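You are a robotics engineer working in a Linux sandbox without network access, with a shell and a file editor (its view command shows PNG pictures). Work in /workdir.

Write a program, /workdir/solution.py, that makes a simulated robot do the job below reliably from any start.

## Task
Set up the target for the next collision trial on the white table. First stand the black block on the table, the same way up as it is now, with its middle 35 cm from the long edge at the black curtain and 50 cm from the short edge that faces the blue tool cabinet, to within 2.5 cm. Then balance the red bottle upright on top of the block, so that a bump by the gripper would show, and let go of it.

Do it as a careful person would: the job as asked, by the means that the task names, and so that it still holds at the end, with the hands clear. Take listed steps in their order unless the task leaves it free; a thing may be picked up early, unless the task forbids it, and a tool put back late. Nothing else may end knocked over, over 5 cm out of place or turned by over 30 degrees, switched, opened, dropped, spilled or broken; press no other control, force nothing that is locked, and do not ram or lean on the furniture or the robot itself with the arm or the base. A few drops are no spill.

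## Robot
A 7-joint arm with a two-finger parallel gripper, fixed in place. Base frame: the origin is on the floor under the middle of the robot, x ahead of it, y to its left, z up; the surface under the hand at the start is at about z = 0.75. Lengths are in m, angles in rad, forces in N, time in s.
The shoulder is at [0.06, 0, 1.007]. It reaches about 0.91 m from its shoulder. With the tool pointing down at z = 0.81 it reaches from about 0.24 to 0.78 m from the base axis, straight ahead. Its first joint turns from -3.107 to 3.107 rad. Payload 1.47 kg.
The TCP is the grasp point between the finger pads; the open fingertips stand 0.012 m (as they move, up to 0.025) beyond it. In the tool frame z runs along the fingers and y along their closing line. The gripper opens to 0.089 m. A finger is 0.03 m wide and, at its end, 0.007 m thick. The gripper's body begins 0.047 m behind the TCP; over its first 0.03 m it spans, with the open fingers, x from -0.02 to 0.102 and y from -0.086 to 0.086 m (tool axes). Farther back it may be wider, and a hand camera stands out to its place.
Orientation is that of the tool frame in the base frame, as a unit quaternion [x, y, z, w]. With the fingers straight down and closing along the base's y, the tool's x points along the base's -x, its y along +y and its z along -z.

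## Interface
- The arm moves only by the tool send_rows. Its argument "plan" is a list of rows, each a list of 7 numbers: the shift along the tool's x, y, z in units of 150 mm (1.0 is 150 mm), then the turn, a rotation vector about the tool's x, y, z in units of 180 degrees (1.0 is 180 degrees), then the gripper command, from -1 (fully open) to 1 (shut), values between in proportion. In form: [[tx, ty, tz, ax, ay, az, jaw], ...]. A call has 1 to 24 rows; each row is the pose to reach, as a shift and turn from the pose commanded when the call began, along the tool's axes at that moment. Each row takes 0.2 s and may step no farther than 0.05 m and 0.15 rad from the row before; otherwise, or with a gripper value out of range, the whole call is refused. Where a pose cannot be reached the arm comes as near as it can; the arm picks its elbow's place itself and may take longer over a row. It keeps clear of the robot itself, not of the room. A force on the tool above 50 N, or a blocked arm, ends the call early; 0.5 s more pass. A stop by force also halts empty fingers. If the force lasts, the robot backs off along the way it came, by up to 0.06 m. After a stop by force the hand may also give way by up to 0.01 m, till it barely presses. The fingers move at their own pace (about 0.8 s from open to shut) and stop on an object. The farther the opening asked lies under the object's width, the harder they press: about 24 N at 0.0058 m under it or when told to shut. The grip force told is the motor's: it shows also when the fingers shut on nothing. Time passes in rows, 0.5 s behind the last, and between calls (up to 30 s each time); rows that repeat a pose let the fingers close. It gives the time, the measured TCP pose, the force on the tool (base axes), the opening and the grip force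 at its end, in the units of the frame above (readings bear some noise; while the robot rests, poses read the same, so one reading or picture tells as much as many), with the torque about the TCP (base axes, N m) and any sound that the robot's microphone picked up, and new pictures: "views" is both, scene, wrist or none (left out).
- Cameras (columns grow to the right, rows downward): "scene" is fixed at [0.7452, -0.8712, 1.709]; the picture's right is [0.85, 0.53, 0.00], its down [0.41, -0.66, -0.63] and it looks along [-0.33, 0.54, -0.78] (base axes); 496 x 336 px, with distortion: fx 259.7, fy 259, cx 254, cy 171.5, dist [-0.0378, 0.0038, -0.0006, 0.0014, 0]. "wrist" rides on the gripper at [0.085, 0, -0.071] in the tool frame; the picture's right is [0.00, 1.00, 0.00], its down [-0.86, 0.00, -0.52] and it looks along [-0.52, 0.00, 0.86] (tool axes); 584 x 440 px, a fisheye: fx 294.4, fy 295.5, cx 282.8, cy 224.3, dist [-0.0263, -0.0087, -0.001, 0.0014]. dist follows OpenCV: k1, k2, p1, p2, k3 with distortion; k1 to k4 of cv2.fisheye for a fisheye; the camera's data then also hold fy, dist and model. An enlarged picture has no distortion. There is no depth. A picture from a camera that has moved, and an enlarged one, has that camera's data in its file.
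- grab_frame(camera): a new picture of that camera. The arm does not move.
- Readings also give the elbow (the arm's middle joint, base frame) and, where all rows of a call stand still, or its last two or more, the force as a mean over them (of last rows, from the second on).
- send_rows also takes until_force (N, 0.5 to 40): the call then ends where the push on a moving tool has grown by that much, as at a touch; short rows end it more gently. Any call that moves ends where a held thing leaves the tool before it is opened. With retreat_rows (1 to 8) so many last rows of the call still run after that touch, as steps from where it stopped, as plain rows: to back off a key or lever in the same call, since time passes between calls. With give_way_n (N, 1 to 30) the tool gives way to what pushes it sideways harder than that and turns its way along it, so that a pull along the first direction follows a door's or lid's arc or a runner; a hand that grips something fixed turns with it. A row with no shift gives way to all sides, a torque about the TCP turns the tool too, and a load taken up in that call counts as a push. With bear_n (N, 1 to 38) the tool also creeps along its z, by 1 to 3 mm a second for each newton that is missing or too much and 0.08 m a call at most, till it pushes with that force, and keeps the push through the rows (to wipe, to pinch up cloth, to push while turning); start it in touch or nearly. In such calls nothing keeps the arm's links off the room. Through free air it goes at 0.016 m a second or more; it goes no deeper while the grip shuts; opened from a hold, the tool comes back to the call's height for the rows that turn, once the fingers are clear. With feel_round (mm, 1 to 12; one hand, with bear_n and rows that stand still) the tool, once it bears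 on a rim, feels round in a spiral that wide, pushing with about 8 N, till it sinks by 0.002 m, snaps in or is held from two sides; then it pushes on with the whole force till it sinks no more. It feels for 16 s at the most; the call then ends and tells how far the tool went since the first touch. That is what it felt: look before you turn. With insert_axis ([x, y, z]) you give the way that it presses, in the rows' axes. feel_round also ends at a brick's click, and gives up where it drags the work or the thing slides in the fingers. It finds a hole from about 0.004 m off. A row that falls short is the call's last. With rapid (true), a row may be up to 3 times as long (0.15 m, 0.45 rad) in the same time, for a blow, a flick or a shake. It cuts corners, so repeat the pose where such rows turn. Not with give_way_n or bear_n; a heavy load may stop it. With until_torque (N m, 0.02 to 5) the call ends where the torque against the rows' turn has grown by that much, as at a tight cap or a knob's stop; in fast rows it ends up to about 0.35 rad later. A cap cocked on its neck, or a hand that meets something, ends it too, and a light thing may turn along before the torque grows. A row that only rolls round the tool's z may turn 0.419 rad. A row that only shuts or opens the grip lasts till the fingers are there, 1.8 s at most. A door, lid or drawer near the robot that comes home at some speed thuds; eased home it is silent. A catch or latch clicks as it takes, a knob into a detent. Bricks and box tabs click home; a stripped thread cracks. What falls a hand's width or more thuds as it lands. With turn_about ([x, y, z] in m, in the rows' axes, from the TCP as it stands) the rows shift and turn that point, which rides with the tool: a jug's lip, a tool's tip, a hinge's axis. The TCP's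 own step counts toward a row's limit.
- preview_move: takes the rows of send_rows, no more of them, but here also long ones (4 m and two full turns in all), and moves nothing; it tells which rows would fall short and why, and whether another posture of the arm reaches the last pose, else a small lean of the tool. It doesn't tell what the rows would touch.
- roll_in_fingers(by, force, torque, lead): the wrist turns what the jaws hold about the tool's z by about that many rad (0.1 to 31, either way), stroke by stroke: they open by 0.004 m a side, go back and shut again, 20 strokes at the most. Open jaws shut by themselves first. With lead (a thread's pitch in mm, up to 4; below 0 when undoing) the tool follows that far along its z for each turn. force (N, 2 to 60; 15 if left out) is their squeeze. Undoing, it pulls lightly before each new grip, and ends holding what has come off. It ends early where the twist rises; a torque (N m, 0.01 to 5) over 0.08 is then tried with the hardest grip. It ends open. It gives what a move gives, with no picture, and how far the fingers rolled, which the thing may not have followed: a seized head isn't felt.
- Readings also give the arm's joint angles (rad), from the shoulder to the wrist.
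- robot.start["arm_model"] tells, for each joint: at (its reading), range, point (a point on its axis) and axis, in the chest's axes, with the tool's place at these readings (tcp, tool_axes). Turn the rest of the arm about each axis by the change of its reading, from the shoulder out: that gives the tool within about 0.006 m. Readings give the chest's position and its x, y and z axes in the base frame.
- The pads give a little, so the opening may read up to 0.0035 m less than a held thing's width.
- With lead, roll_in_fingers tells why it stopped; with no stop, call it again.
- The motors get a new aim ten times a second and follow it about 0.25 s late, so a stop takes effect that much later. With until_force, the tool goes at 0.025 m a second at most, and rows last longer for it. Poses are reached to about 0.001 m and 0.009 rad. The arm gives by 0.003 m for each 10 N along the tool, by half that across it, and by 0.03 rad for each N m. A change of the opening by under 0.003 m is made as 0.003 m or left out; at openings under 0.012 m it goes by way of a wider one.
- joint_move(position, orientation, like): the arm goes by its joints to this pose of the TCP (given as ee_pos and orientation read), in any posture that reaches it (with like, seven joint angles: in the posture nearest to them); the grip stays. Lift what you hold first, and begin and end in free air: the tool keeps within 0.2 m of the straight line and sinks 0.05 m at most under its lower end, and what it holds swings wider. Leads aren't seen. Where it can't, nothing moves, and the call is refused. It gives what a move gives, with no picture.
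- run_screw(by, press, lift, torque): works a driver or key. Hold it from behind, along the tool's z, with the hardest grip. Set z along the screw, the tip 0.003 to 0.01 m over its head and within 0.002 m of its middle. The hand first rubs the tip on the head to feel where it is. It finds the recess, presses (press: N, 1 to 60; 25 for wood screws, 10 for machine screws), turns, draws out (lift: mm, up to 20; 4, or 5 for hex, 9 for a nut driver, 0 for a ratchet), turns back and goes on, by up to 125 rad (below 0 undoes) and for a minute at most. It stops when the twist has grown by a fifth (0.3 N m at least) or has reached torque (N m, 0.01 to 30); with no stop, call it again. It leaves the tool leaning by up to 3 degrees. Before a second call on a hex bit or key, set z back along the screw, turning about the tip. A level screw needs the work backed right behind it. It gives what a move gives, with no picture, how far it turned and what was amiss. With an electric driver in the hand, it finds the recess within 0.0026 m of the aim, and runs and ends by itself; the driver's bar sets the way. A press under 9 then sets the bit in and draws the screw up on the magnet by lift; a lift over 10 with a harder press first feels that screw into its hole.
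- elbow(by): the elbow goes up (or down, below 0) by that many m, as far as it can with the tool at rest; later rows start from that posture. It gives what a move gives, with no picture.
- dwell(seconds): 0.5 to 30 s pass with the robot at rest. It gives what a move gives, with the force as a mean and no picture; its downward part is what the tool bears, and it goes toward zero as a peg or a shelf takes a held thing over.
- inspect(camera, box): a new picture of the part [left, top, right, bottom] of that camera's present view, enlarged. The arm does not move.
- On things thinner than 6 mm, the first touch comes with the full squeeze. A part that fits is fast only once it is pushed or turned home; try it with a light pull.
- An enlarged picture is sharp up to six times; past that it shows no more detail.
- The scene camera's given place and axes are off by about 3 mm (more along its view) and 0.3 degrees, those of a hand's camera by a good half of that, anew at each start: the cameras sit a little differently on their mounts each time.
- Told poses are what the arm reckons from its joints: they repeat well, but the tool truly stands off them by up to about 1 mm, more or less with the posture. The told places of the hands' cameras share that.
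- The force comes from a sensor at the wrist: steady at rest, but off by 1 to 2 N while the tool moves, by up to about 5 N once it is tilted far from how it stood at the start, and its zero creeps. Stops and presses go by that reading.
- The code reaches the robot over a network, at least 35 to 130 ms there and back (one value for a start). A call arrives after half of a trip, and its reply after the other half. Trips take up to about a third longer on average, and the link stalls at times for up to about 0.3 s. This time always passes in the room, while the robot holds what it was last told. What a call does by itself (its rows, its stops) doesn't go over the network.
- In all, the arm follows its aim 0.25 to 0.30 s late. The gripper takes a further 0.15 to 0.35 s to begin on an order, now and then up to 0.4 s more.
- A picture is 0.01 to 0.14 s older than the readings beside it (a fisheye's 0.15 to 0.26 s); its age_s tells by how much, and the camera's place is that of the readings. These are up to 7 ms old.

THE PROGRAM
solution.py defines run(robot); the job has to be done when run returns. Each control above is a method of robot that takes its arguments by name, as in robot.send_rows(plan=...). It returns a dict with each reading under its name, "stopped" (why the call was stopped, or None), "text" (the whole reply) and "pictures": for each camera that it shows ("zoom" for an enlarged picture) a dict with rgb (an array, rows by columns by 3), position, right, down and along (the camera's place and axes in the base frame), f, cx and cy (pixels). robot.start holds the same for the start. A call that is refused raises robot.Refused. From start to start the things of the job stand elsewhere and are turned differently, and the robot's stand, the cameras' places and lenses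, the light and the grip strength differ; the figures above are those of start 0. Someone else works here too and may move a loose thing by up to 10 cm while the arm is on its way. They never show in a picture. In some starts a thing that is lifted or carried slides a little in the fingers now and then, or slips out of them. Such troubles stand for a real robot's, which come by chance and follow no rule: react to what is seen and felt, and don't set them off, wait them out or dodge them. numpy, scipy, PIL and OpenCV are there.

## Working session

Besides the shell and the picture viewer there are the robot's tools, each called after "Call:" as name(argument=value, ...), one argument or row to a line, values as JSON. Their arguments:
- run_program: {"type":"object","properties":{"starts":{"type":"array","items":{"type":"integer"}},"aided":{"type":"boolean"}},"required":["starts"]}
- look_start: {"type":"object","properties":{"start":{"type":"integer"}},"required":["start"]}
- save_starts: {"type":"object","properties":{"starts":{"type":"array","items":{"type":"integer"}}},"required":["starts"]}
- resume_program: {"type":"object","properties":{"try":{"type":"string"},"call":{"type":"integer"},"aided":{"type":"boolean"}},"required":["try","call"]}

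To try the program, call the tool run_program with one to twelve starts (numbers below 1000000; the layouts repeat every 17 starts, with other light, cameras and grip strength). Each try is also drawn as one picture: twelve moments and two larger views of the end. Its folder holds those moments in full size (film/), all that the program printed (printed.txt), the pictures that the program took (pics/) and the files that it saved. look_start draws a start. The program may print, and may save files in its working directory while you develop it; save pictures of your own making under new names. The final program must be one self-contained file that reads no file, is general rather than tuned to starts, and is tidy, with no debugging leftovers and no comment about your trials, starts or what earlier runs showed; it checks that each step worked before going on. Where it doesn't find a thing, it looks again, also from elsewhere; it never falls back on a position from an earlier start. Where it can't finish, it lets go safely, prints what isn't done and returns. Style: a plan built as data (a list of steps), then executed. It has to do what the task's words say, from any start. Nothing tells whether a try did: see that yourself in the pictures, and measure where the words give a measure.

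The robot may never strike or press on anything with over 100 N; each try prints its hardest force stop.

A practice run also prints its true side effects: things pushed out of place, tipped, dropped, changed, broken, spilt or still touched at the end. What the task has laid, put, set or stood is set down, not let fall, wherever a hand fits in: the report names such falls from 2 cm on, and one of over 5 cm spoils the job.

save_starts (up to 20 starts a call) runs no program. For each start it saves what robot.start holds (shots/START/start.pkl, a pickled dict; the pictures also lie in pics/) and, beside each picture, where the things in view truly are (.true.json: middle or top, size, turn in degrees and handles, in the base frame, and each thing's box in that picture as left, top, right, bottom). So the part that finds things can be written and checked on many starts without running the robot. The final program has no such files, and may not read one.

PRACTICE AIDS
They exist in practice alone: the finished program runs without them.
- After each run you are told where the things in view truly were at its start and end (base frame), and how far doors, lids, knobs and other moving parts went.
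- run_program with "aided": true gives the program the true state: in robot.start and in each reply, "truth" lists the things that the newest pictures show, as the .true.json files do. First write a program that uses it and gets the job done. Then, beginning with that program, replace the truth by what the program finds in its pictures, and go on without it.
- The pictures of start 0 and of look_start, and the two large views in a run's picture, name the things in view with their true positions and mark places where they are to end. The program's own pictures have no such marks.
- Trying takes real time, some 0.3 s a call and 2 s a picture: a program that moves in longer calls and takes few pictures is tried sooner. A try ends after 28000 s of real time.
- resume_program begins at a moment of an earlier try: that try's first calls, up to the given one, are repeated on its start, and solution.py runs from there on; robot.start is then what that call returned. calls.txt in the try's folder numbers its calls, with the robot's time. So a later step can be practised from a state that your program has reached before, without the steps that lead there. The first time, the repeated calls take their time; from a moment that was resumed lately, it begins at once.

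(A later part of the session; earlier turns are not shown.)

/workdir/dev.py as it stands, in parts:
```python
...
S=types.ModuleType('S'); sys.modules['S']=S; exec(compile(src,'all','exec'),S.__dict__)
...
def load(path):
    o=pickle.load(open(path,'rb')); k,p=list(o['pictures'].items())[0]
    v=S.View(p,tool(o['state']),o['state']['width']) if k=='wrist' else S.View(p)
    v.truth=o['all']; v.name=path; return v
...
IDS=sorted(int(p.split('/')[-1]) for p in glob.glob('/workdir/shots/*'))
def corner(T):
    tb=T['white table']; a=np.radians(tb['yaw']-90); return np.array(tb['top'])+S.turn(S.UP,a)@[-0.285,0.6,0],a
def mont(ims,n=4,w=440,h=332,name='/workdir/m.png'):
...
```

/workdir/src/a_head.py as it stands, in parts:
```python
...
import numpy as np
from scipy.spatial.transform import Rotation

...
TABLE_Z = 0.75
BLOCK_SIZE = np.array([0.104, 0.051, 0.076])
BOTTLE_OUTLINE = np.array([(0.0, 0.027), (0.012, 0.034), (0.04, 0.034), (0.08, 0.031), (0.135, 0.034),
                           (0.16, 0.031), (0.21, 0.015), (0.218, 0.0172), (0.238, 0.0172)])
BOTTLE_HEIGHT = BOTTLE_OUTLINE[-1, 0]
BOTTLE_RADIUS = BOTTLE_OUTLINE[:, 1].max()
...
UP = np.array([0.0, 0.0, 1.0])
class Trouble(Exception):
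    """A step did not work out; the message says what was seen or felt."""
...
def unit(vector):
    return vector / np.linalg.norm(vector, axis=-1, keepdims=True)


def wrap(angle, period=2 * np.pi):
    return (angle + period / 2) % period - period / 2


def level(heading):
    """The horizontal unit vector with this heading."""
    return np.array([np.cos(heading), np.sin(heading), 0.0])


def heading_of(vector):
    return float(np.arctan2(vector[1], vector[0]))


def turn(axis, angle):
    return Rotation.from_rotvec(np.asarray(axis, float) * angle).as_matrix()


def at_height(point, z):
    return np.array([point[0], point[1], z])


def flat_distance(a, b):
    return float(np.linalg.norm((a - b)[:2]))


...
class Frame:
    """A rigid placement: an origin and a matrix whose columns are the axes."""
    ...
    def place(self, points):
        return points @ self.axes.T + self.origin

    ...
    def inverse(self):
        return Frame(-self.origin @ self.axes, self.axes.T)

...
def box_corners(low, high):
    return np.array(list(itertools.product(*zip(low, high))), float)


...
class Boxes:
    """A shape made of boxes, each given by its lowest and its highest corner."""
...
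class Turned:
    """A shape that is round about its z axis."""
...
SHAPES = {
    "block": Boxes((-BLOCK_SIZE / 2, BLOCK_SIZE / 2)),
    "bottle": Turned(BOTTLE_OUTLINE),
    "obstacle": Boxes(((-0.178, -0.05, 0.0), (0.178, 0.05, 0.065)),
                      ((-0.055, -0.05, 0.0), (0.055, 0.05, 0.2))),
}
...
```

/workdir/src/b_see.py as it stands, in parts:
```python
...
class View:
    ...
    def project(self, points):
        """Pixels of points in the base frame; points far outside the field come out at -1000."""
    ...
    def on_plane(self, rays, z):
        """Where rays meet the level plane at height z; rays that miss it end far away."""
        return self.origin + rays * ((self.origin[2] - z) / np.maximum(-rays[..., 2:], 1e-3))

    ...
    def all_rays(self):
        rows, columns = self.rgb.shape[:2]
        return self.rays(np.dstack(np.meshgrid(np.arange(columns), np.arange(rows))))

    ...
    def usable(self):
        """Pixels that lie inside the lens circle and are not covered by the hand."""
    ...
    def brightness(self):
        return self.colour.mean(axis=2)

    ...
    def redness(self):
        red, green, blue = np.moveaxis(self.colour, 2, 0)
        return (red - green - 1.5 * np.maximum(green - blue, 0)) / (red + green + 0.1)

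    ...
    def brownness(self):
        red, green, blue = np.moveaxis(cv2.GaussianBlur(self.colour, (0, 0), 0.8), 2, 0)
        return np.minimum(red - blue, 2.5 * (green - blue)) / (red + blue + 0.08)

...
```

View /workdir/m.png

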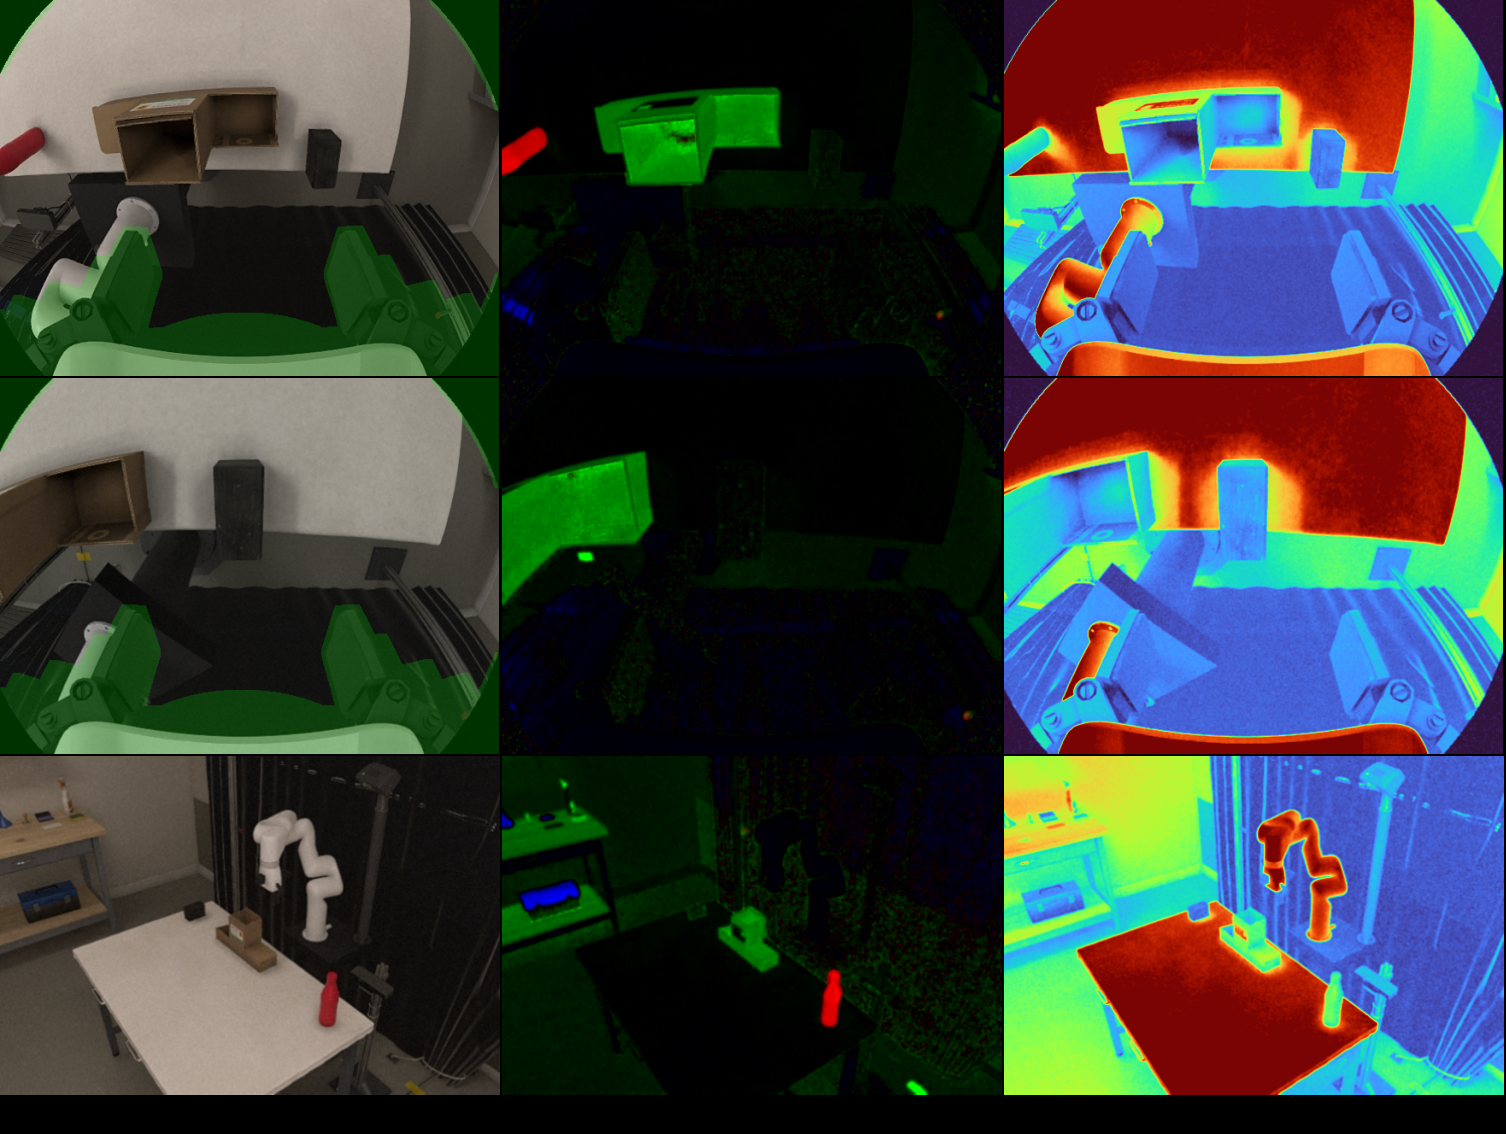

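```bash
cd /workdir && sed -i 's/^from scipy.spatial.transform import Rotation/from scipy.optimize import minimize\nfrom scipy.spatial.transform import Rotation/' src/a_head.py && cat > src/c_table.py <<'E'

# ---------------------------------------------------------------------------- the table

@dataclass(frozen=True)
class Table:
    """A rectangle: side k has the outward normal at heading yaw + k * 90 degrees."""
    yaw: float
    offsets: np.ndarray
    support: np.ndarray

    def normal(self, side):
        return level(self.yaw + side * np.pi / 2)

    def beyond(self, points):
        """How far the points lie outside each of the four sides."""
        return points @ np.array([self.normal(side) for side in range(4)]).T - self.offsets

    def margin(self, points):
        return -self.beyond(points).max(axis=-1)

    def length(self, side):
        return self.offsets[(side + 1) % 4] + self.offsets[(side + 3) % 4]


def table_region(view):
    """The largest white area of the picture."""
    white = (view.brightness > 0.68) & (view.brownness < 0.1) & (view.redness < 0.15) & view.usable
    white = cv2.morphologyEx(white.astype(np.uint8), cv2.MORPH_OPEN, np.ones((3, 3), np.uint8))
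    count, labels, stats, _ = cv2.connectedComponentsWithStats(white, connectivity=4)
    if count < 2:
        return np.zeros(white.shape, bool)
    return labels == 1 + np.argmax(stats[1:, cv2.CC_STAT_AREA])


def table_rim(view):
    """Rows of (x, y, heading of the outward normal, weight) where the white ends against grey or black."""
    contours, _ = cv2.findContours(table_region(view).astype(np.uint8), cv2.RETR_EXTERNAL, cv2.CHAIN_APPROX_NONE)
    if not contours or len(contours[0]) < 50:
        return np.zeros((0, 4))
    pixels = contours[0][:, 0].astype(float)
    along = unit(np.roll(pixels, -6, axis=0) - np.roll(pixels, 6, axis=0) + 1e-6)
    outward = np.c_[-along[:, 1], along[:, 0]]
    rows, columns = view.brightness.shape
    probe = np.rint(pixels + 5 * outward).astype(int)
    keep = (probe >= 0).all(axis=1) & (probe < (columns, rows)).all(axis=1)
    u, v = np.clip(probe, 0, (columns - 1, rows - 1)).T
    keep &= view.usable[v, u] & (view.brightness[v, u] < 0.6)
    keep &= (view.brownness[v, u] < 0.15) & (view.redness[v, u] < 0.15)
    points, ahead, outside = (view.on_plane(view.rays(p), TABLE_Z)
                              for p in (pixels + 0.5 * outward, pixels + 0.5 * outward + along, pixels + 1.5 * outward))
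    normals = np.cross(unit(ahead - points), UP)
    grain = np.sum((outside - points) * normals, axis=1)
    normals *= np.sign(grain)[:, None]
    weight = np.linalg.norm(ahead - points, axis=1) * np.minimum(1.0, (0.002 / (np.abs(grain) + 1e-6)) ** 2)
    keep &= np.linalg.norm(points - view.origin, axis=1) < 2.2
    return np.c_[points[:, :2], np.arctan2(normals[:, 1], normals[:, 0]), weight][keep]


def fit_table(views):
    """The rectangle that the table's rim in these views agrees on."""
    rims = [table_rim(view) for view in views]
    for rim, view in zip(rims, views):
        if view.tool is None:
            rim[:, 3] *= 0.2
    x, y, facing, weight = np.vstack(rims).T
    if len(x) < 100:
        raise Trouble("the table's edges are not to be seen")
    bins = np.arange(-2.0, 2.0, 0.005)

    def side_votes(yaw):
        for side in range(4):
            heading = yaw + side * np.pi / 2
            offset = x * np.cos(heading) + y * np.sin(heading)
            aligned = np.abs(wrap(facing - heading)) < 0.25
            votes = np.convolve(np.histogram(offset[aligned], bins, weights=weight[aligned])[0], [1, 2, 2, 1], "same")
            yield votes.max(), aligned & (np.abs(offset - bins[np.argmax(votes)]) < 0.015)

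    yaw = max(np.radians(np.arange(-45, 45, 0.5)), key=lambda a: sum(votes for votes, _ in side_votes(a)))
    members = [member for _, member in side_votes(yaw)]
    centres = [np.average(np.c_[x, y][m], axis=0, weights=weight[m]) if m.any() else np.zeros(2) for m in members]
    moment = spread = 1e-12
    for side, (member, centre) in enumerate(zip(members, centres)):
        heading = yaw + side * np.pi / 2
        across, along = ((np.c_[x, y][member] - centre) @ turn(UP, heading)[:2, :2]).T
        moment += np.sum(weight[member] * across * along)
        spread += np.sum(weight[member] * along * along)
    yaw -= moment / spread
    offsets = np.array([centre @ level(yaw + side * np.pi / 2)[:2] for side, centre in enumerate(centres)])
    support = np.array([weight[member].sum() for member in members])

    # A side without an edge of its own lies at least as far out as the white reaches.
    white = np.vstack([view.on_plane(view.all_rays[table_region(view)][::20], TABLE_Z) for view in views])
    for side in range(4):
        reach = np.percentile(white @ level(yaw + side * np.pi / 2), 95)
        if support[side] < 0.005 or offsets[side] < reach - 0.02:
            offsets[side], support[side] = reach, 0.0
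    return Table(yaw, offsets, support)


def seen_beyond(views, table, side, select):
    """The largest solid angle that the selected pixels fill beyond this side of the table in any view."""
    amounts = []
    for view in views:
        beyond = table.beyond(view.on_plane(view.all_rays, TABLE_Z))
        there = (beyond.argmax(axis=-1) == side) & (beyond[..., side] > 0.05) & view.usable
        amounts.append(np.count_nonzero(there & select(view)) / view.focal.prod())
    return max(amounts)


def name_edges(views, table):
    """The long side at the black curtain and the short side that faces the blue cabinet."""
    long_side = 0 if table.length(0) > table.length(1) else 1
    black = {side: seen_beyond(views, table, side, lambda view: view.brightness < 0.22)
             for side in (long_side, long_side + 2)}
    blue = {side: seen_beyond(views, table, side, lambda view: view.blueness > 0.22)
            for side in (1 - long_side, 3 - long_side)}
    for amounts, landmark in ((black, "black curtain"), (blue, "blue cabinet")):
        if max(amounts.values()) < 1.5 * min(amounts.values()) + 0.005:
            raise Trouble(f"the pictures do not show on which side the {landmark} stands")
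    return max(black, key=black.get), max(blue, key=blue.get)

E
cat > src/d_find.py <<'E'

# ---------------------------------------------------------------------------- finding things

def evidence_for(name, view, table):
    """Per pixel: +1 where it looks like the thing, -1 where it cannot be it, 0 where it does not tell."""
    red = np.clip((view.redness - 0.2) / 0.1, -1, 1)
    brown = np.clip((view.brownness - 0.16) / 0.06, -1, 1)
    if name == "bottle":
        evidence = np.where(brown > 0, np.maximum(red, -0.5), red)
    elif name == "obstacle":
        brown = cv2.morphologyEx(brown, cv2.MORPH_CLOSE, np.ones((5, 5), np.uint8))
        evidence = np.where((red > 0) | ((brown < 0) & (view.brightness < 0.1)), 0, brown)
    else:
        dark = np.clip((0.4 - view.brightness) / 0.1, -1, 1)
        coloured = cv2.dilate(((red > 0) | (brown > 0)).astype(np.uint8), np.ones((3, 3), np.uint8)) > 0
        off_table = table.margin(view.on_plane(view.all_rays, TABLE_Z)) < 0.008
        evidence = np.where(off_table, np.minimum(dark, 0), dark)
        evidence = np.where(coloured, -0.2, evidence)
    return (evidence * view.usable).astype(np.float32)


class Patch:
    """The evidence round a point, as a pinhole camera aimed at that point would see it."""

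    def __init__(self, view, evidence, centre, radius):
        ahead = unit(centre - view.origin)
        right = unit(np.cross(view.axes[:, 1], ahead))
        self.camera = Frame(view.origin, np.c_[right, np.cross(ahead, right), ahead])
        half = np.tan(np.arcsin(min(radius / np.linalg.norm(centre - view.origin), 0.85)))
        self.size = int(np.clip(4 * half * view.focal[0], 100, 340))
        self.focal = self.size / 2 / half
        grid = (np.arange(self.size) - (self.size - 1) / 2) / self.focal
        rays = np.dstack([*np.meshgrid(grid, grid), np.ones((self.size, self.size))])
        pixels = view.project(self.camera.place(rays)).astype(np.float32)
        self.evidence = cv2.remap(evidence, pixels, None, cv2.INTER_LINEAR, borderValue=0)
        self.weight = min(1.0, view.focal[0] / self.focal) ** 2

    def outline(self, shape, frame):
        mask = np.zeros((self.size, self.size), np.uint8)
        relative = self.camera.inverse() @ frame
        for part in shape.parts:
            local = relative.place(part)
            pixels = local[:, :2] / np.maximum(local[:, 2:], 0.01) * self.focal + (self.size - 1) / 2
            cv2.fillConvexPoly(mask, cv2.convexHull(np.rint(16 * pixels).astype(np.int32)), 1, shift=4)
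        return mask

    def score(self, shape, frame):
        mask = self.outline(shape, frame)
        return self.weight * cv2.mean(self.evidence, mask)[0] * cv2.countNonZero(mask)

    def tally(self, shape, frame):
        """Evidence for and against inside the outline, evidence left over just outside it, and its area."""
        mask = self.outline(shape, frame)
        area = cv2.countNonZero(mask)
        width = 2 * int(0.1 * np.sqrt(area)) + 3
        ring = cv2.dilate(mask, np.ones((width, width), np.uint8)) > mask
        inside, outside = self.evidence[mask > 0], self.evidence[ring]
        return self.weight * np.array([inside.clip(0).sum(), (-inside).clip(0).sum(), outside.clip(0).sum(), area])


@dataclass(frozen=True)
class Sighting:
    frame: Frame
    match: float
    seen: float

    @property
    def good(self):
        return self.match > 0.75 and self.seen > 0.3


def middle_of(name, frame):
    return frame.place(UP * BOTTLE_HEIGHT / 2) if name == "bottle" else frame.origin


def fit_outline(name, patches, start, shifts, turns, pivot, step):
    """Shift a thing along the given directions and turn it about the given axes till its outline fits."""
    shape = SHAPES[name]
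    shifts, turns = np.reshape(shifts, (-1, 3)), np.reshape(turns, (-1, 3))

    def moved(amounts):
        rotation = Rotation.from_rotvec(amounts[len(shifts):] @ turns / 0.08).as_matrix()
        return Frame(pivot + rotation @ (start.origin - pivot) + amounts[:len(shifts)] @ shifts, rotation @ start.axes)

    def cost(amounts):
        frame = moved(amounts)
        return -sum(patch.score(shape, frame) for patch in patches)

    amounts = np.zeros(len(shifts) + len(turns))
    for size in (step, -step / 3):
        simplex = np.vstack([amounts, amounts + size * np.eye(len(amounts))])
        amounts = minimize(cost, amounts, method="Nelder-Mead",
                           options={"initial_simplex": simplex, "xatol": 2e-4, "fatol": np.inf, "maxfev": 250}).x
    frame = moved(amounts)
    hits, misses, left_over, area = sum(patch.tally(shape, frame) for patch in patches)
    return Sighting(frame, float(hits / (hits + misses + left_over + 1e-9)), float(hits / (area + 1e-9)))


def refit(name, views, table, frame, step=0.01):
    """Fit a thing that rests somewhere near this frame: it may have slid and turned, not tipped."""
    middle = middle_of(name, frame)
    radius = {"block": 0.09, "bottle": 0.14, "obstacle": 0.24}[name] + 2 * step
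    patches = [Patch(view, evidence_for(name, view, table), middle, radius) for view in views]
    turns = [] if name == "bottle" and frame.tilt < 0.5 else [UP]
    return fit_outline(name, patches, frame, np.eye(3)[:2], turns, middle, step)


def stances(name):
    """The ways in which a thing can rest on the table, with its middle over the origin."""
    if name == "block":
        length, width, height = BLOCK_SIZE
        return [Frame(UP * (TABLE_Z + height / 2), np.eye(3)),
                Frame(UP * (TABLE_Z + width / 2), turn((1, 0, 0), np.pi / 2)),
                Frame(UP * (TABLE_Z + length / 2), turn((0, 1, 0), np.pi / 2))]
    standing = Frame(UP * TABLE_Z, np.eye(3))
    lying = Frame(np.array([-BOTTLE_HEIGHT / 2, 0, TABLE_Z + BOTTLE_RADIUS]), turn((0, 1, 0), np.pi / 2))
    return [standing, lying] if name == "bottle" else [standing]


def search(name, views, table):
    """The best fit of a thing anywhere on the table and in any stance, or None."""
    shape = SHAPES[name]
    height, radius = {"block": (0.038, 0.13), "bottle": (0.09, 0.26), "obstacle": (0.07, 0.32)}[name]
    evidence = [evidence_for(name, view, table) for view in views]
    seeds = []
    for view, pixels in zip(views, evidence):
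        blobs = cv2.morphologyEx((pixels > 0.3).astype(np.uint8), cv2.MORPH_OPEN, np.ones((3, 3), np.uint8))
        _, _, stats, centroids = cv2.connectedComponentsWithStats(blobs)
        for area, centroid in zip(stats[1:, cv2.CC_STAT_AREA], centroids[1:]):
            point = view.on_plane(view.rays(centroid), TABLE_Z + height)
            area *= (np.linalg.norm(point - view.origin) / view.focal[0]) ** 2
            if area > 0.001 and table.margin(point) > -0.08:
                seeds.append((area, point))
    found, tried = [], []
    for _, seed in sorted(seeds, key=lambda entry: -entry[0]):
        if len(tried) == 4 or any(flat_distance(seed, other) < 0.03 for other in tried):
            continue
        tried.append(seed)
        patches = [Patch(view, pixels, seed, radius) for view, pixels in zip(views, evidence)]
        for stance in stances(name):
            round_about_z = name == "bottle" and stance.tilt < 0.5
            headings = [0.0] if round_about_z else np.arange(0, 2 * np.pi if name == "bottle" else np.pi, np.pi / 8)
            starts = [Frame(at_height(seed, 0) + (dx, dy, 0), turn(UP, heading)) @ stance
                      for heading in headings for dx, dy in ((0, 0), (0.03, 0), (-0.03, 0), (0, 0.03), (0, -0.03))]
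            start = max(starts, key=lambda frame: sum(patch.score(shape, frame) for patch in patches))
            found.append(fit_outline(name, patches, start, np.eye(3)[:2], [] if round_about_z else [UP],
                                     middle_of(name, start), 0.02))
    found = [sighting for sighting in found
             if sighting.seen > 0.2 and table.margin(middle_of(name, sighting.frame)) > 0]
    return max(found, key=lambda sighting: sighting.match + 0.1 * sighting.seen, default=None)

E
cat > t_table.py <<'E'
from dev import *
import time
def rep(tag,vs):
    t0=time.time(); T=S.fit_table(vs); c,a=corner(vs[0].truth)
    ks=[int(np.round(S.wrap(h-T.yaw)/(np.pi/2)))%4 for h in (a+np.pi,a+np.pi/2,a,a-np.pi/2)]
    e=[T.offsets[k]-T.normal(k)@c for k in ks]
    blk=[S.seen_beyond(vs,T,k,lambda v:v.brightness<0.22) for k in ks]; blu=[S.seen_beyond(vs,T,k,lambda v:v.blueness>0.22) for k in ks]
    print(tag,'yaw %.2f'%np.degrees(S.wrap(T.yaw-a,np.pi/2)),np.round(e,3),T.support[ks].round(2),np.round(blk,2)[[0,2]],np.round(blu,3)[[1,3]])
for i in IDS[:17]: rep(i,start(i))
for i in (7,8,12,14,2): rep(f'S{i}',start(i)+[load(f'runs/005_start{i}/s{k}.pkl') for k in (0,1,3)])
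E
python3 t_table.py
```

```text
0 yaw 0.03 [1.000e-03 1.300e-02 7.590e-01 1.203e+00] [0.85 0.02 0.   0.3 ] [0.73 0.  ] [0.068 0.004]
1 yaw 0.18 [-1.000e-03  1.000e-03  7.980e-01  1.203e+00] [0.82 0.1  0.11 0.07] [0.38 0.  ] [0.031 0.004]
2 yaw -0.45 [-0.009  0.014  0.809  1.192] [0.01 0.04 0.08 0.01] [0.47 0.  ] [0.01  0.004]
3 yaw 0.01 [-0.     0.004  0.786  1.198] [0.88 0.02 0.05 0.31] [0.75 0.  ] [0.052 0.007]
4 yaw -0.01 [-1.000e-03 -2.000e-03  7.970e-01  1.208e+00] [0.38 0.07 0.05 0.05] [0.23 0.  ] [0.026 0.   ]
5 yaw 0.09 [0.341 0.005 0.717 1.219] [0.   0.08 0.   0.01] [0.22 0.  ] [0.006 0.   ]
6 yaw -0.13 [-0.003 -0.002  0.799  1.199] [0.99 0.04 0.09 0.16] [0.48 0.  ] [0.004 0.006]
7 yaw 0.04 [-1.000e-03  1.000e-03  6.830e-01  1.202e+00] [0.61 0.05 0.   0.23] [0.28 0.  ] [0.002 0.003]
8 yaw -0.25 [-0.006  0.011  0.726  1.205] [0.51 0.03 0.   0.3 ] [0.33 0.01] [0. 0.]
9 yaw -0.08 [-0.003 -0.     0.797  1.204] [0.48 0.04 0.1  0.04] [0.4 0. ] [0.015 0.   ]
11 yaw -0.03 [-0.005  0.002  0.813  1.201] [1.01 0.06 0.04 0.17] [0.29 0.  ] [0.003 0.002]
12 yaw 0.09 [ 0.    -0.102  0.648  1.202] [0.78 0.   0.   0.24] [0.45 0.  ] [0.    0.004]
13 yaw 0.18 [ 0.003 -0.004  0.702  1.201] [0.91 0.07 0.   0.03] [0.26 0.  ] [0.009 0.004]
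14 yaw -0.11 [-0.006 -0.158  0.8    1.197] [0.37 0.   0.1  0.23] [0.37 0.01] [0.002 0.01 ]
15 yaw 0.06 [ 0.    -0.005  0.78   1.212] [0.5  0.13 0.03 0.06] [0.56 0.  ] [0.038 0.   ]
16 yaw -0.04 [-0.003  0.004  0.701  1.201] [0.87 0.02 0.   0.31] [0.32 0.  ] [0.    0.004]
17 yaw 0.05 [-0.     0.007  0.798  1.202] [0.36 0.06 0.14 0.15] [0.33 0.  ] [0.005 0.006]
S7 yaw 0.01 [-0.003  0.004  0.631  1.201] [2.66 0.32 0.   0.6 ] [0.43 0.  ] [0.016 0.003]
S8 yaw 0.02 [-0.004  0.007  0.608  1.202] [2.83 0.44 0.   0.45] [0.56 0.01] [0.021 0.   ]
S12 yaw -0.11 [-0.005  0.006  0.568  1.201] [1.84 0.39 0.   0.54] [0.46 0.  ] [0.02  0.004]
S14 yaw 0.24 [-3.00e-03  1.00e-03  6.31e-01  1.20e+00] [2.11 0.39 0.   0.46] [0.55 0.01] [0.021 0.01 ]
S2 yaw -0.10 [-0.003  0.005  0.804  1.202] [0.75 0.3  0.07 0.24] [0.63 0.  ] [0.015 0.004]
```

```bash
cd /workdir && python3 - <<'E'
import re
s=open('src/c_table.py').read()
s=s.replace("""    white = np.vstack([view.on_plane(view.all_rays[table_region(view)][::20], TABLE_Z) for view in views])
""","""    white = np.vstack([view.on_plane(view.all_rays[table_region(view)][::20], TABLE_Z)
                       for view in views if view.tool is not None])
""").replace("if support[side] < 0.005 or offsets[side] < reach - 0.02:","if support[side] < 0.003 or (support[side] < 0.1 and offsets[side] < reach - 0.02):")
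open('src/c_table.py','w').write(s)
E
cat >> dev.py <<'E'
def truetable(T):
    c,a=corner(T); t=S.Table(a,np.zeros(4),np.ones(4))
    return S.Table(a,np.array([t.normal(k)@c for k in range(4)])+[0.8,0,0,1.2],np.ones(4))
def trueframe(T,n):
    t=T[{'block':'block','bottle':'drink bottle','obstacle':'cardboard obstacle'}[n]]; c=np.array(t['centre'])
    if n=='block': return S.Frame(c,S.turn(S.UP,np.radians(t['yaw']-90)))
    return S.Frame(S.at_height(c,t['foot_top_z'][0]),S.turn(S.UP,np.radians(t['yaw'])))
def draw(v,n,fr,im=None,k=1,col=(0,255,0)):
    im=cv2.resize(v.rgb,None,fx=k,fy=k) if im is None else im
    m=np.zeros(im.shape[:2],np.uint8)
    for part in S.SHAPES[n].parts:
        P=fr.place(part)
        if len(P)==8: b=np.linspace(0,1,6)[:,None,None,None]; P=(P[:,None]*b+P*(1-b)).reshape(-1,3)
        px=v.project(P); px=px[px[:,0]>-999]
        if len(px)>2: cv2.fillConvexPoly(m,cv2.convexHull(np.rint((px+.5)*k-.5).astype(np.int32)),1)
    cv2.drawContours(im,cv2.findContours(m,0,1)[0],-1,col,1); return im
E
cat > t_shape.py <<'E'
from dev import *
vs=[load(f'runs/005_start{i}/{n}.pkl') for i,n in [(7,'zbot'),(8,'zbot'),(12,'zbot'),(14,'zbot'),(12,'s0'),(8,'s0'),(8,'c0'),(7,'c1'),(14,'c0'),(2,'s1')]]
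fr=[trueframe(v.truth,'bottle') for v in vs]
O=np.array([(0.0, 0.024), (0.005,0.031),(0.016, 0.034), (0.04, 0.034), (0.08, 0.031), (0.135, 0.034),(0.16, 0.031),(0.18,0.025), (0.205, 0.015),(0.217,0.014), (0.218, 0.017), (0.238, 0.017)])
P=[S.Patch(v,S.evidence_for('bottle',v,None),S.middle_of('bottle',f),0.14) for v,f in zip(vs,fr)]
for it in range(4):
    S.SHAPES['bottle']=S.Turned(O)
    g=[S.fit_outline('bottle',[p],f,p.camera.axes.T[:2],[],f.origin,0.003) for p,f in zip(P,fr)]
    def sc(O):
        sh=S.Turned(O); return sum(p.score(sh,x.frame)/p.weight for p,x in zip(P,g))
    b=sc(O)
    for st in (0.001,0.0003):
      for rep in range(3):
        for i in range(len(O)):
            for j in (0,1):
                if j==0 and i in (0,): continue
                for d in (st,-st):
                    Q=O.copy(); Q[i,j]+=d*(1 if j else 2)
                    if (np.diff(Q[:,0])<0.0005).any(): continue
                    c=sc(Q)
                    if c>b: b=c;O=Q
print(O.round(4).tolist()); print([(round(x.match,3),(1000*(x.frame.origin-f.origin)).round(1).tolist()) for x,f in zip(g,fr)])
ims=[draw(v,'bottle',x.frame) for v,x in list(zip(vs,g))[:2]]
for i,n in [(7,'zobs'),(8,'zobs'),(12,'zobs'),(14,'zobs')]:
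    v=load(f'runs/005_start{i}/{n}.pkl'); f=trueframe(v.truth,'obstacle'); im=v.rgb.copy()
    for box in S.SHAPES['obstacle'].boxes+(((-0.178,0.05,0),(-0.055,0.05,0.1)),):
        c=S.box_corners(*box); px=v.project(f.place(c)).round().astype(int)
        for a in range(8):
            for bb in range(a):
                if bin(a^bb).count('1')==1: cv2.line(im,tuple(map(int,px[a])),tuple(map(int,px[bb])),(0,255,0),1)
    ims.append(im)
mont(ims,3,520,400)
E
python3 t_shape.py
```

```text
[[0.0, 0.027], [0.0044, 0.031], [0.0238, 0.033], [0.04, 0.0327], [0.076, 0.0313], [0.139, 0.0333], [0.1552, 0.0297], [0.1754, 0.0237], [0.2044, 0.0147], [0.2124, 0.0154], [0.2168, 0.0163], [0.2386, 0.0167]]
[(0.993, [-2.1, -2.9, 0.1]), (0.994, [2.2, -1.0, -2.6]), (0.967, [1.8, -2.9, -4.0]), (0.982, [5.6, -1.5, -3.8]), (0.997, [1.9, 1.7, -0.0]), (0.899, [0.8, 0.2, 0.2]), (0.967, [3.2, 1.9, -0.3]), (0.983, [1.2, -0.4, -0.4]), (0.977, [1.1, -1.5, -0.6]), (0.977, [0.4, 0.7, 0.1])]
```

View /workdir/m.png

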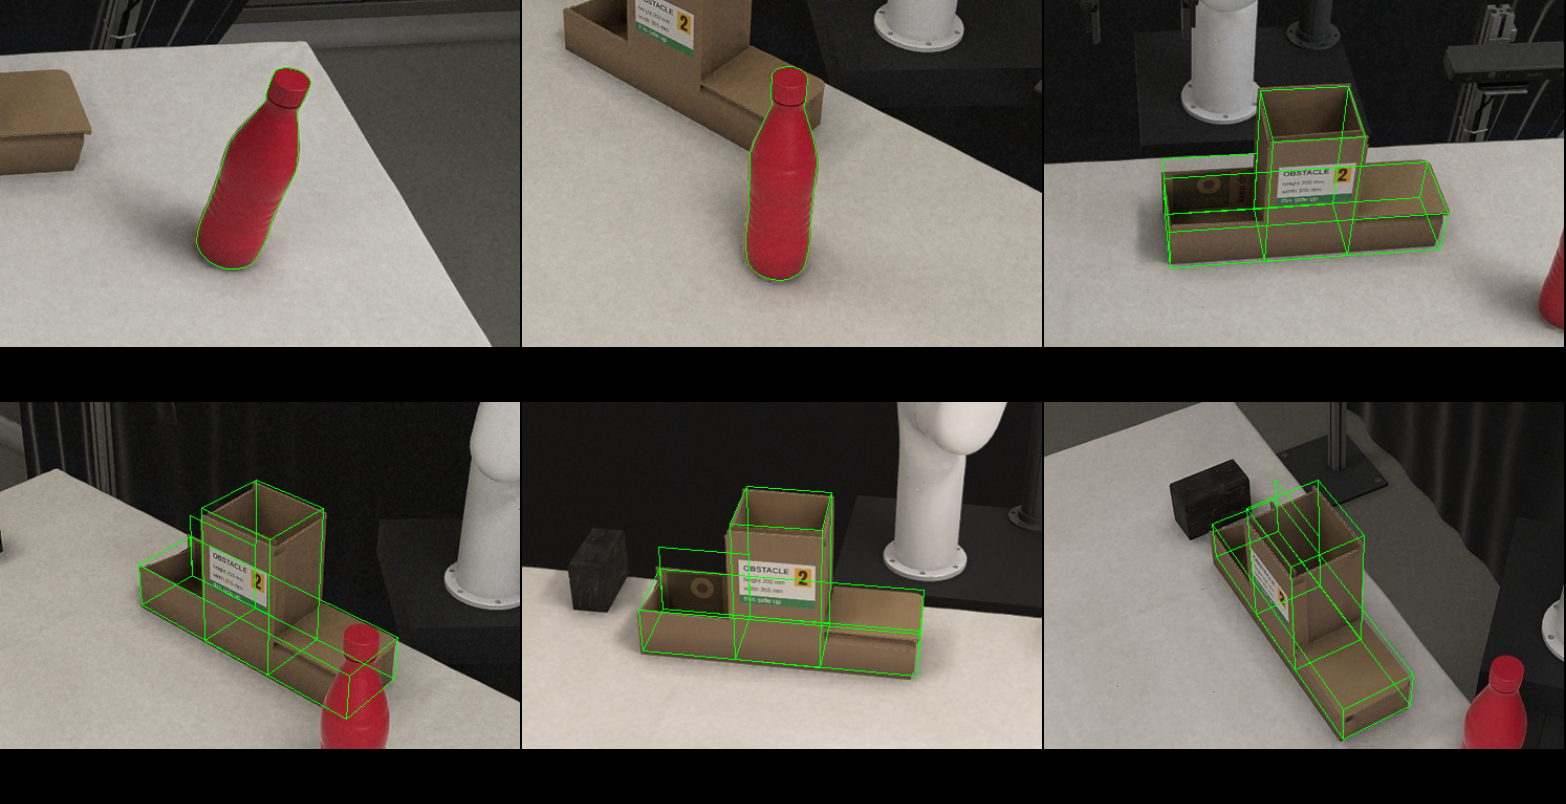

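```bash
cd /workdir && python3 - <<'E'
s=open('src/a_head.py').read()
a=s.index('BOTTLE_OUTLINE = '); b=s.index('BOTTLE_HEIGHT =')
s=s[:a]+'''BOTTLE_OUTLINE = np.array([(0.0, 0.027), (0.005, 0.031), (0.025, 0.0332), (0.076, 0.0314), (0.139, 0.0335),
                           (0.172, 0.025), (0.205, 0.0147), (0.217, 0.0166), (0.238, 0.0168)])
'''+s[b:]
s=s.replace('(0.178, 0.05, 0.065)','(0.178, 0.05, 0.072)')
open('src/a_head.py','w').write(s)
E
cat > t_find.py <<'E'
from dev import *
import time
def rep(tag,vs):
    T=vs[-1].truth; tb=truetable(T); out=[]; t0=time.time()
    for n in ('block','bottle','obstacle'):
        try: f=trueframe(T,n)
        except KeyError: continue
        s=S.search(n,vs,tb)
        if s is None: out.append(n[:3]+' none'); continue
        e=1000*(s.frame.origin-f.origin); dy=np.degrees(S.wrap(S.heading_of(s.frame.axes[:,0])-S.heading_of(f.axes[:,0]),np.pi)) if n!='bottle' else 0
        out.append('%s%s %.0f,%.0f %.0f° m%.2f s%.2f'%(n[:3],'' if s.frame.tilt<.1 else ' TIP',e[0],e[1],dy,s.match,s.seen))
    print(tag,' | '.join(out),'%.1fs'%(time.time()-t0))
for i in IDS[:16]: rep(i,start(i))
for i in (8,12,2):
    for n in 's0 s3 b0 b1 c0'.split(): rep(f'{i}{n}',[load(f'runs/005_start{i}/{n}.pkl')])
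E
python3 t_find.py
```

```text
0 blo -5,1 -1° m0.93 s0.89 | bot -3,6 0° m0.96 s0.43 | obs -3,5 -2° m0.88 s0.68 0.7s
1 blo TIP -1,-13 1° m0.96 s0.85 | bot -1,-3 0° m0.95 s0.87 | obs -4,-0 0° m0.81 s0.55 0.7s
2 blo none | bot 0,-3 0° m0.97 s0.93 | obs -0,-0 -0° m0.88 s0.66 0.9s
3 blo -6,4 -3° m0.91 s0.87 | bot -1,4 0° m0.96 s0.44 | obs -4,4 -2° m0.86 s0.71 0.7s
4 blo -6,0 -4° m0.95 s0.26 | bot -5,-3 0° m0.94 s0.84 | obs -11,-3 -1° m0.91 s0.46 0.5s
5 blo -5,2 1° m0.90 s0.92 | bot none | obs -0,3 -1° m0.90 s0.57 0.8s
6 blo -5,1 2° m0.91 s0.84 | bot -1,-0 0° m0.97 s0.47 | obs 0,1 -4° m0.85 s0.59 0.7s
7 blo -4,-0 0° m0.92 s0.87 | bot -2,-3 0° m0.97 s0.88 | obs -2,2 -1° m0.85 s0.65 0.8s
8 blo -4,1 -4° m0.94 s0.87 | bot 3,-2 0° m0.96 s0.41 | obs -1,-3 -1° m0.89 s0.60 0.6s
9 blo none | bot none | obs -0,4 1° m0.87 s0.68 0.5s
11 blo -2,1 3° m0.92 s0.87 | bot 2,-4 0° m0.96 s0.90 | obs -1,-2 -1° m0.84 s0.60 0.8s
12 blo -3,1 -2° m0.93 s0.78 | bot -2,-3 0° m0.95 s0.62 | obs 0,1 -1° m0.90 s0.70 0.9s
13 blo -3,-2 5° m0.95 s0.63 | bot -3,-3 0° m0.97 s0.83 | obs -2,1 0° m0.83 s0.58 0.7s
14 blo 0,2 -1° m0.91 s0.87 | bot -2,-2 0° m0.97 s0.92 | obs 6,-0 -1° m0.85 s0.64 1.0s
15 blo -3,7 3° m0.90 s0.86 | bot -5,-1 0° m0.92 s0.84 | obs -3,3 2° m0.85 s0.62 0.6s
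16 blo -2,3 -3° m0.91 s0.86 | bot 2,-2 0° m0.89 s0.72 0.5s
8s0 blo TIP -2,1 -0° m0.97 s0.91 | bot 1,1 0° m0.88 s0.70 | obs 6,4 -2° m0.82 s0.57 0.2s
8s3 blo 3,9 5° m0.90 s0.85 | bot 4,2 0° m0.97 s0.53 | obs 5,4 1° m0.89 s0.75 0.3s
8b0 blo -0,2 2° m0.92 s0.88 | bot none | obs none 0.2s
8b1 blo 1,1 1° m0.88 s0.85 | bot none | obs none 0.2s
8c0 blo none | bot 3,2 0° m0.95 s0.81 | obs -44,43 -26° m0.82 s0.46 0.3s
12s0 blo 2,5 0° m0.98 s0.60 | bot 2,1 0° m0.99 s0.94 | obs -2,4 -1° m0.82 s0.51 0.2s
12s3 blo 0,1 2° m0.97 s0.63 | bot 4,-4 0° m0.99 s0.68 | obs 0,3 1° m0.87 s0.67 0.3s
12b0 blo -0,1 1° m0.96 s0.63 | bot none | obs 2,4 -1° m0.96 s0.54 0.2s
12b1 blo -1,2 -0° m0.93 s0.54 | bot none | obs none 0.2s
12c0 blo none | bot 0,2 0° m0.97 s0.84 | obs -7,-10 -4° m0.93 s0.39 0.2s
2s0 blo -1,3 4° m0.96 s0.59 | bot 3,-1 0° m0.99 s0.95 | obs -0,4 1° m0.84 s0.58 0.4s
2s3 blo -3,1 1° m0.98 s0.64 | bot 9,10 0° m0.98 s0.37 | obs 1,4 3° m0.92 s0.83 0.4s
2b0 blo -0,2 -0° m0.96 s0.59 | bot none | obs 2,6 2° m0.95 s0.58 0.2s
2b1 blo -1,2 0° m0.94 s0.52 | bot none | obs -0,5 1° m0.96 s0.33 0.2s
2c0 blo TIP -97,-84 73° m0.91 s0.21 | bot 1,-0 0° m0.98 s0.89 | obs -13,0 -5° m0.84 s0.48 0.2s
```

```bash
cd /workdir && cat > t_blk.py <<'E'
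from dev import *
vs=[load(f'runs/005_start{i}/{n}.pkl') for i,n in [(7,'b0'),(7,'b1'),(7,'s3'),(8,'b0'),(8,'b1'),(8,'s0'),(8,'s3'),(14,'b0'),(14,'s3'),(14,'b1')]]+[start(i)[1] for i in (0,5,7,11,16)]
fr=[trueframe(v.truth,'block') for v in vs]
P=[S.Patch(v,S.evidence_for('block',v,truetable(v.truth)),f.origin,0.1) for v,f in zip(vs,fr)]
def shape(q):
    sh=S.Boxes((-q[:3]/2,q[:3]/2)); sh.parts=[np.vstack([S.box_corners(-h,h) for h in q[:3]/2-q[3]*(1-np.eye(3))])]; return sh
for q in ([.104,.051,.076,0],[.104,.051,.076,.002],[.104,.051,.076,.003],[.103,.05,.075,.003],[.102,.05,.075,.003],[.100,.05,.075,.002],[.100,.05,.075,.003],[.100,.049,.075,.003],[.098,.05,.075,.003]):
    S.SHAPES['block']=shape(np.array(q))
    g=[S.fit_outline('block',[p],f,np.eye(3)[:2],[S.UP],f.origin,0.005) for p,f in zip(P,fr)]
    e=np.array([x.frame.origin-f.origin for x,f in zip(g,fr)])
    print(q,np.mean([x.match for x in g]).round(3),np.min([x.match for x in g]).round(3),(1000*np.sqrt((e**2).mean(0))).round(1),np.degrees([S.wrap(S.heading_of(x.frame.axes[:,0])-S.heading_of(f.axes[:,0])) for x,f in zip(g,fr)]).round(1))
E
python3 t_blk.py
```

```text
[0.104, 0.051, 0.076, 0] 0.911 0.879 [3.6 4.  0. ] [-0.2  0.4 -1.  -0.  -0.  -5.   1.3  1.1  3.2  0.1 -1.4  0.9 -3.4  3.3
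 -3.2]
[0.104, 0.051, 0.076, 0.002] 0.934 0.899 [3.3 4.1 0. ] [ 0.3  0.1 -1.2 -0.1 -0.3 -1.1  2.7 -0.2  1.9  0.4 -0.3  0.7 -0.1  0.4
 -2.2]
[0.104, 0.051, 0.076, 0.003] 0.945 0.906 [3.4 4.2 0. ] [-0.5 -0.1  0.1 -0.4 -1.3 -0.4  0.2  1.2  1.5 -0.  -0.3  0.7 -0.1  0.5
 -1.3]
[0.103, 0.05, 0.075, 0.003] 0.965 0.912 [3.7 4.4 0. ] [-0.  -0.4 -0.1  0.2  1.1  0.4  0.8  0.1  0.3  0.   0.2  0.2  0.1  0.4
 -0.2]
[0.102, 0.05, 0.075, 0.003] 0.968 0.91 [3.7 4.1 0. ] [-0.3 -0.   0.6  0.2  0.1  0.1  1.1  0.7  0.2  0.   0.4  0.1  0.2  0.5
 -0.3]
[0.1, 0.05, 0.075, 0.002] 0.964 0.905 [3.8 4.4 0. ] [-0.3 -0.   0.5 -0.2 -0.2 -0.4  1.8  0.6  0.1  0.4  0.3  0.3  0.5  0.2
 -0.5]
[0.1, 0.05, 0.075, 0.003] 0.967 0.901 [3.8 4.2 0. ] [ 0.  -0.3  0.3  0.1  1.1 -1.1  0.6  1.1  0.2  0.6  0.6  0.2  1.2  0.5
  0.5]
[0.1, 0.049, 0.075, 0.003] 0.974 0.894 [3.9 4.2 0. ] [ 0.2 -0.2  0.7  0.2  0.   1.1 -0.   0.5  0.1  0.2  0.6  0.2  0.6 -0.4
  0.7]
[0.098, 0.05, 0.075, 0.003] 0.957 0.884 [4.  4.3 0. ] [-0.1  0.2  0.6  0.2 -0.1  0.8 -0.4  0.  -0.2  0.3  0.7  0.2  1.2  0.5
  0.5]
```

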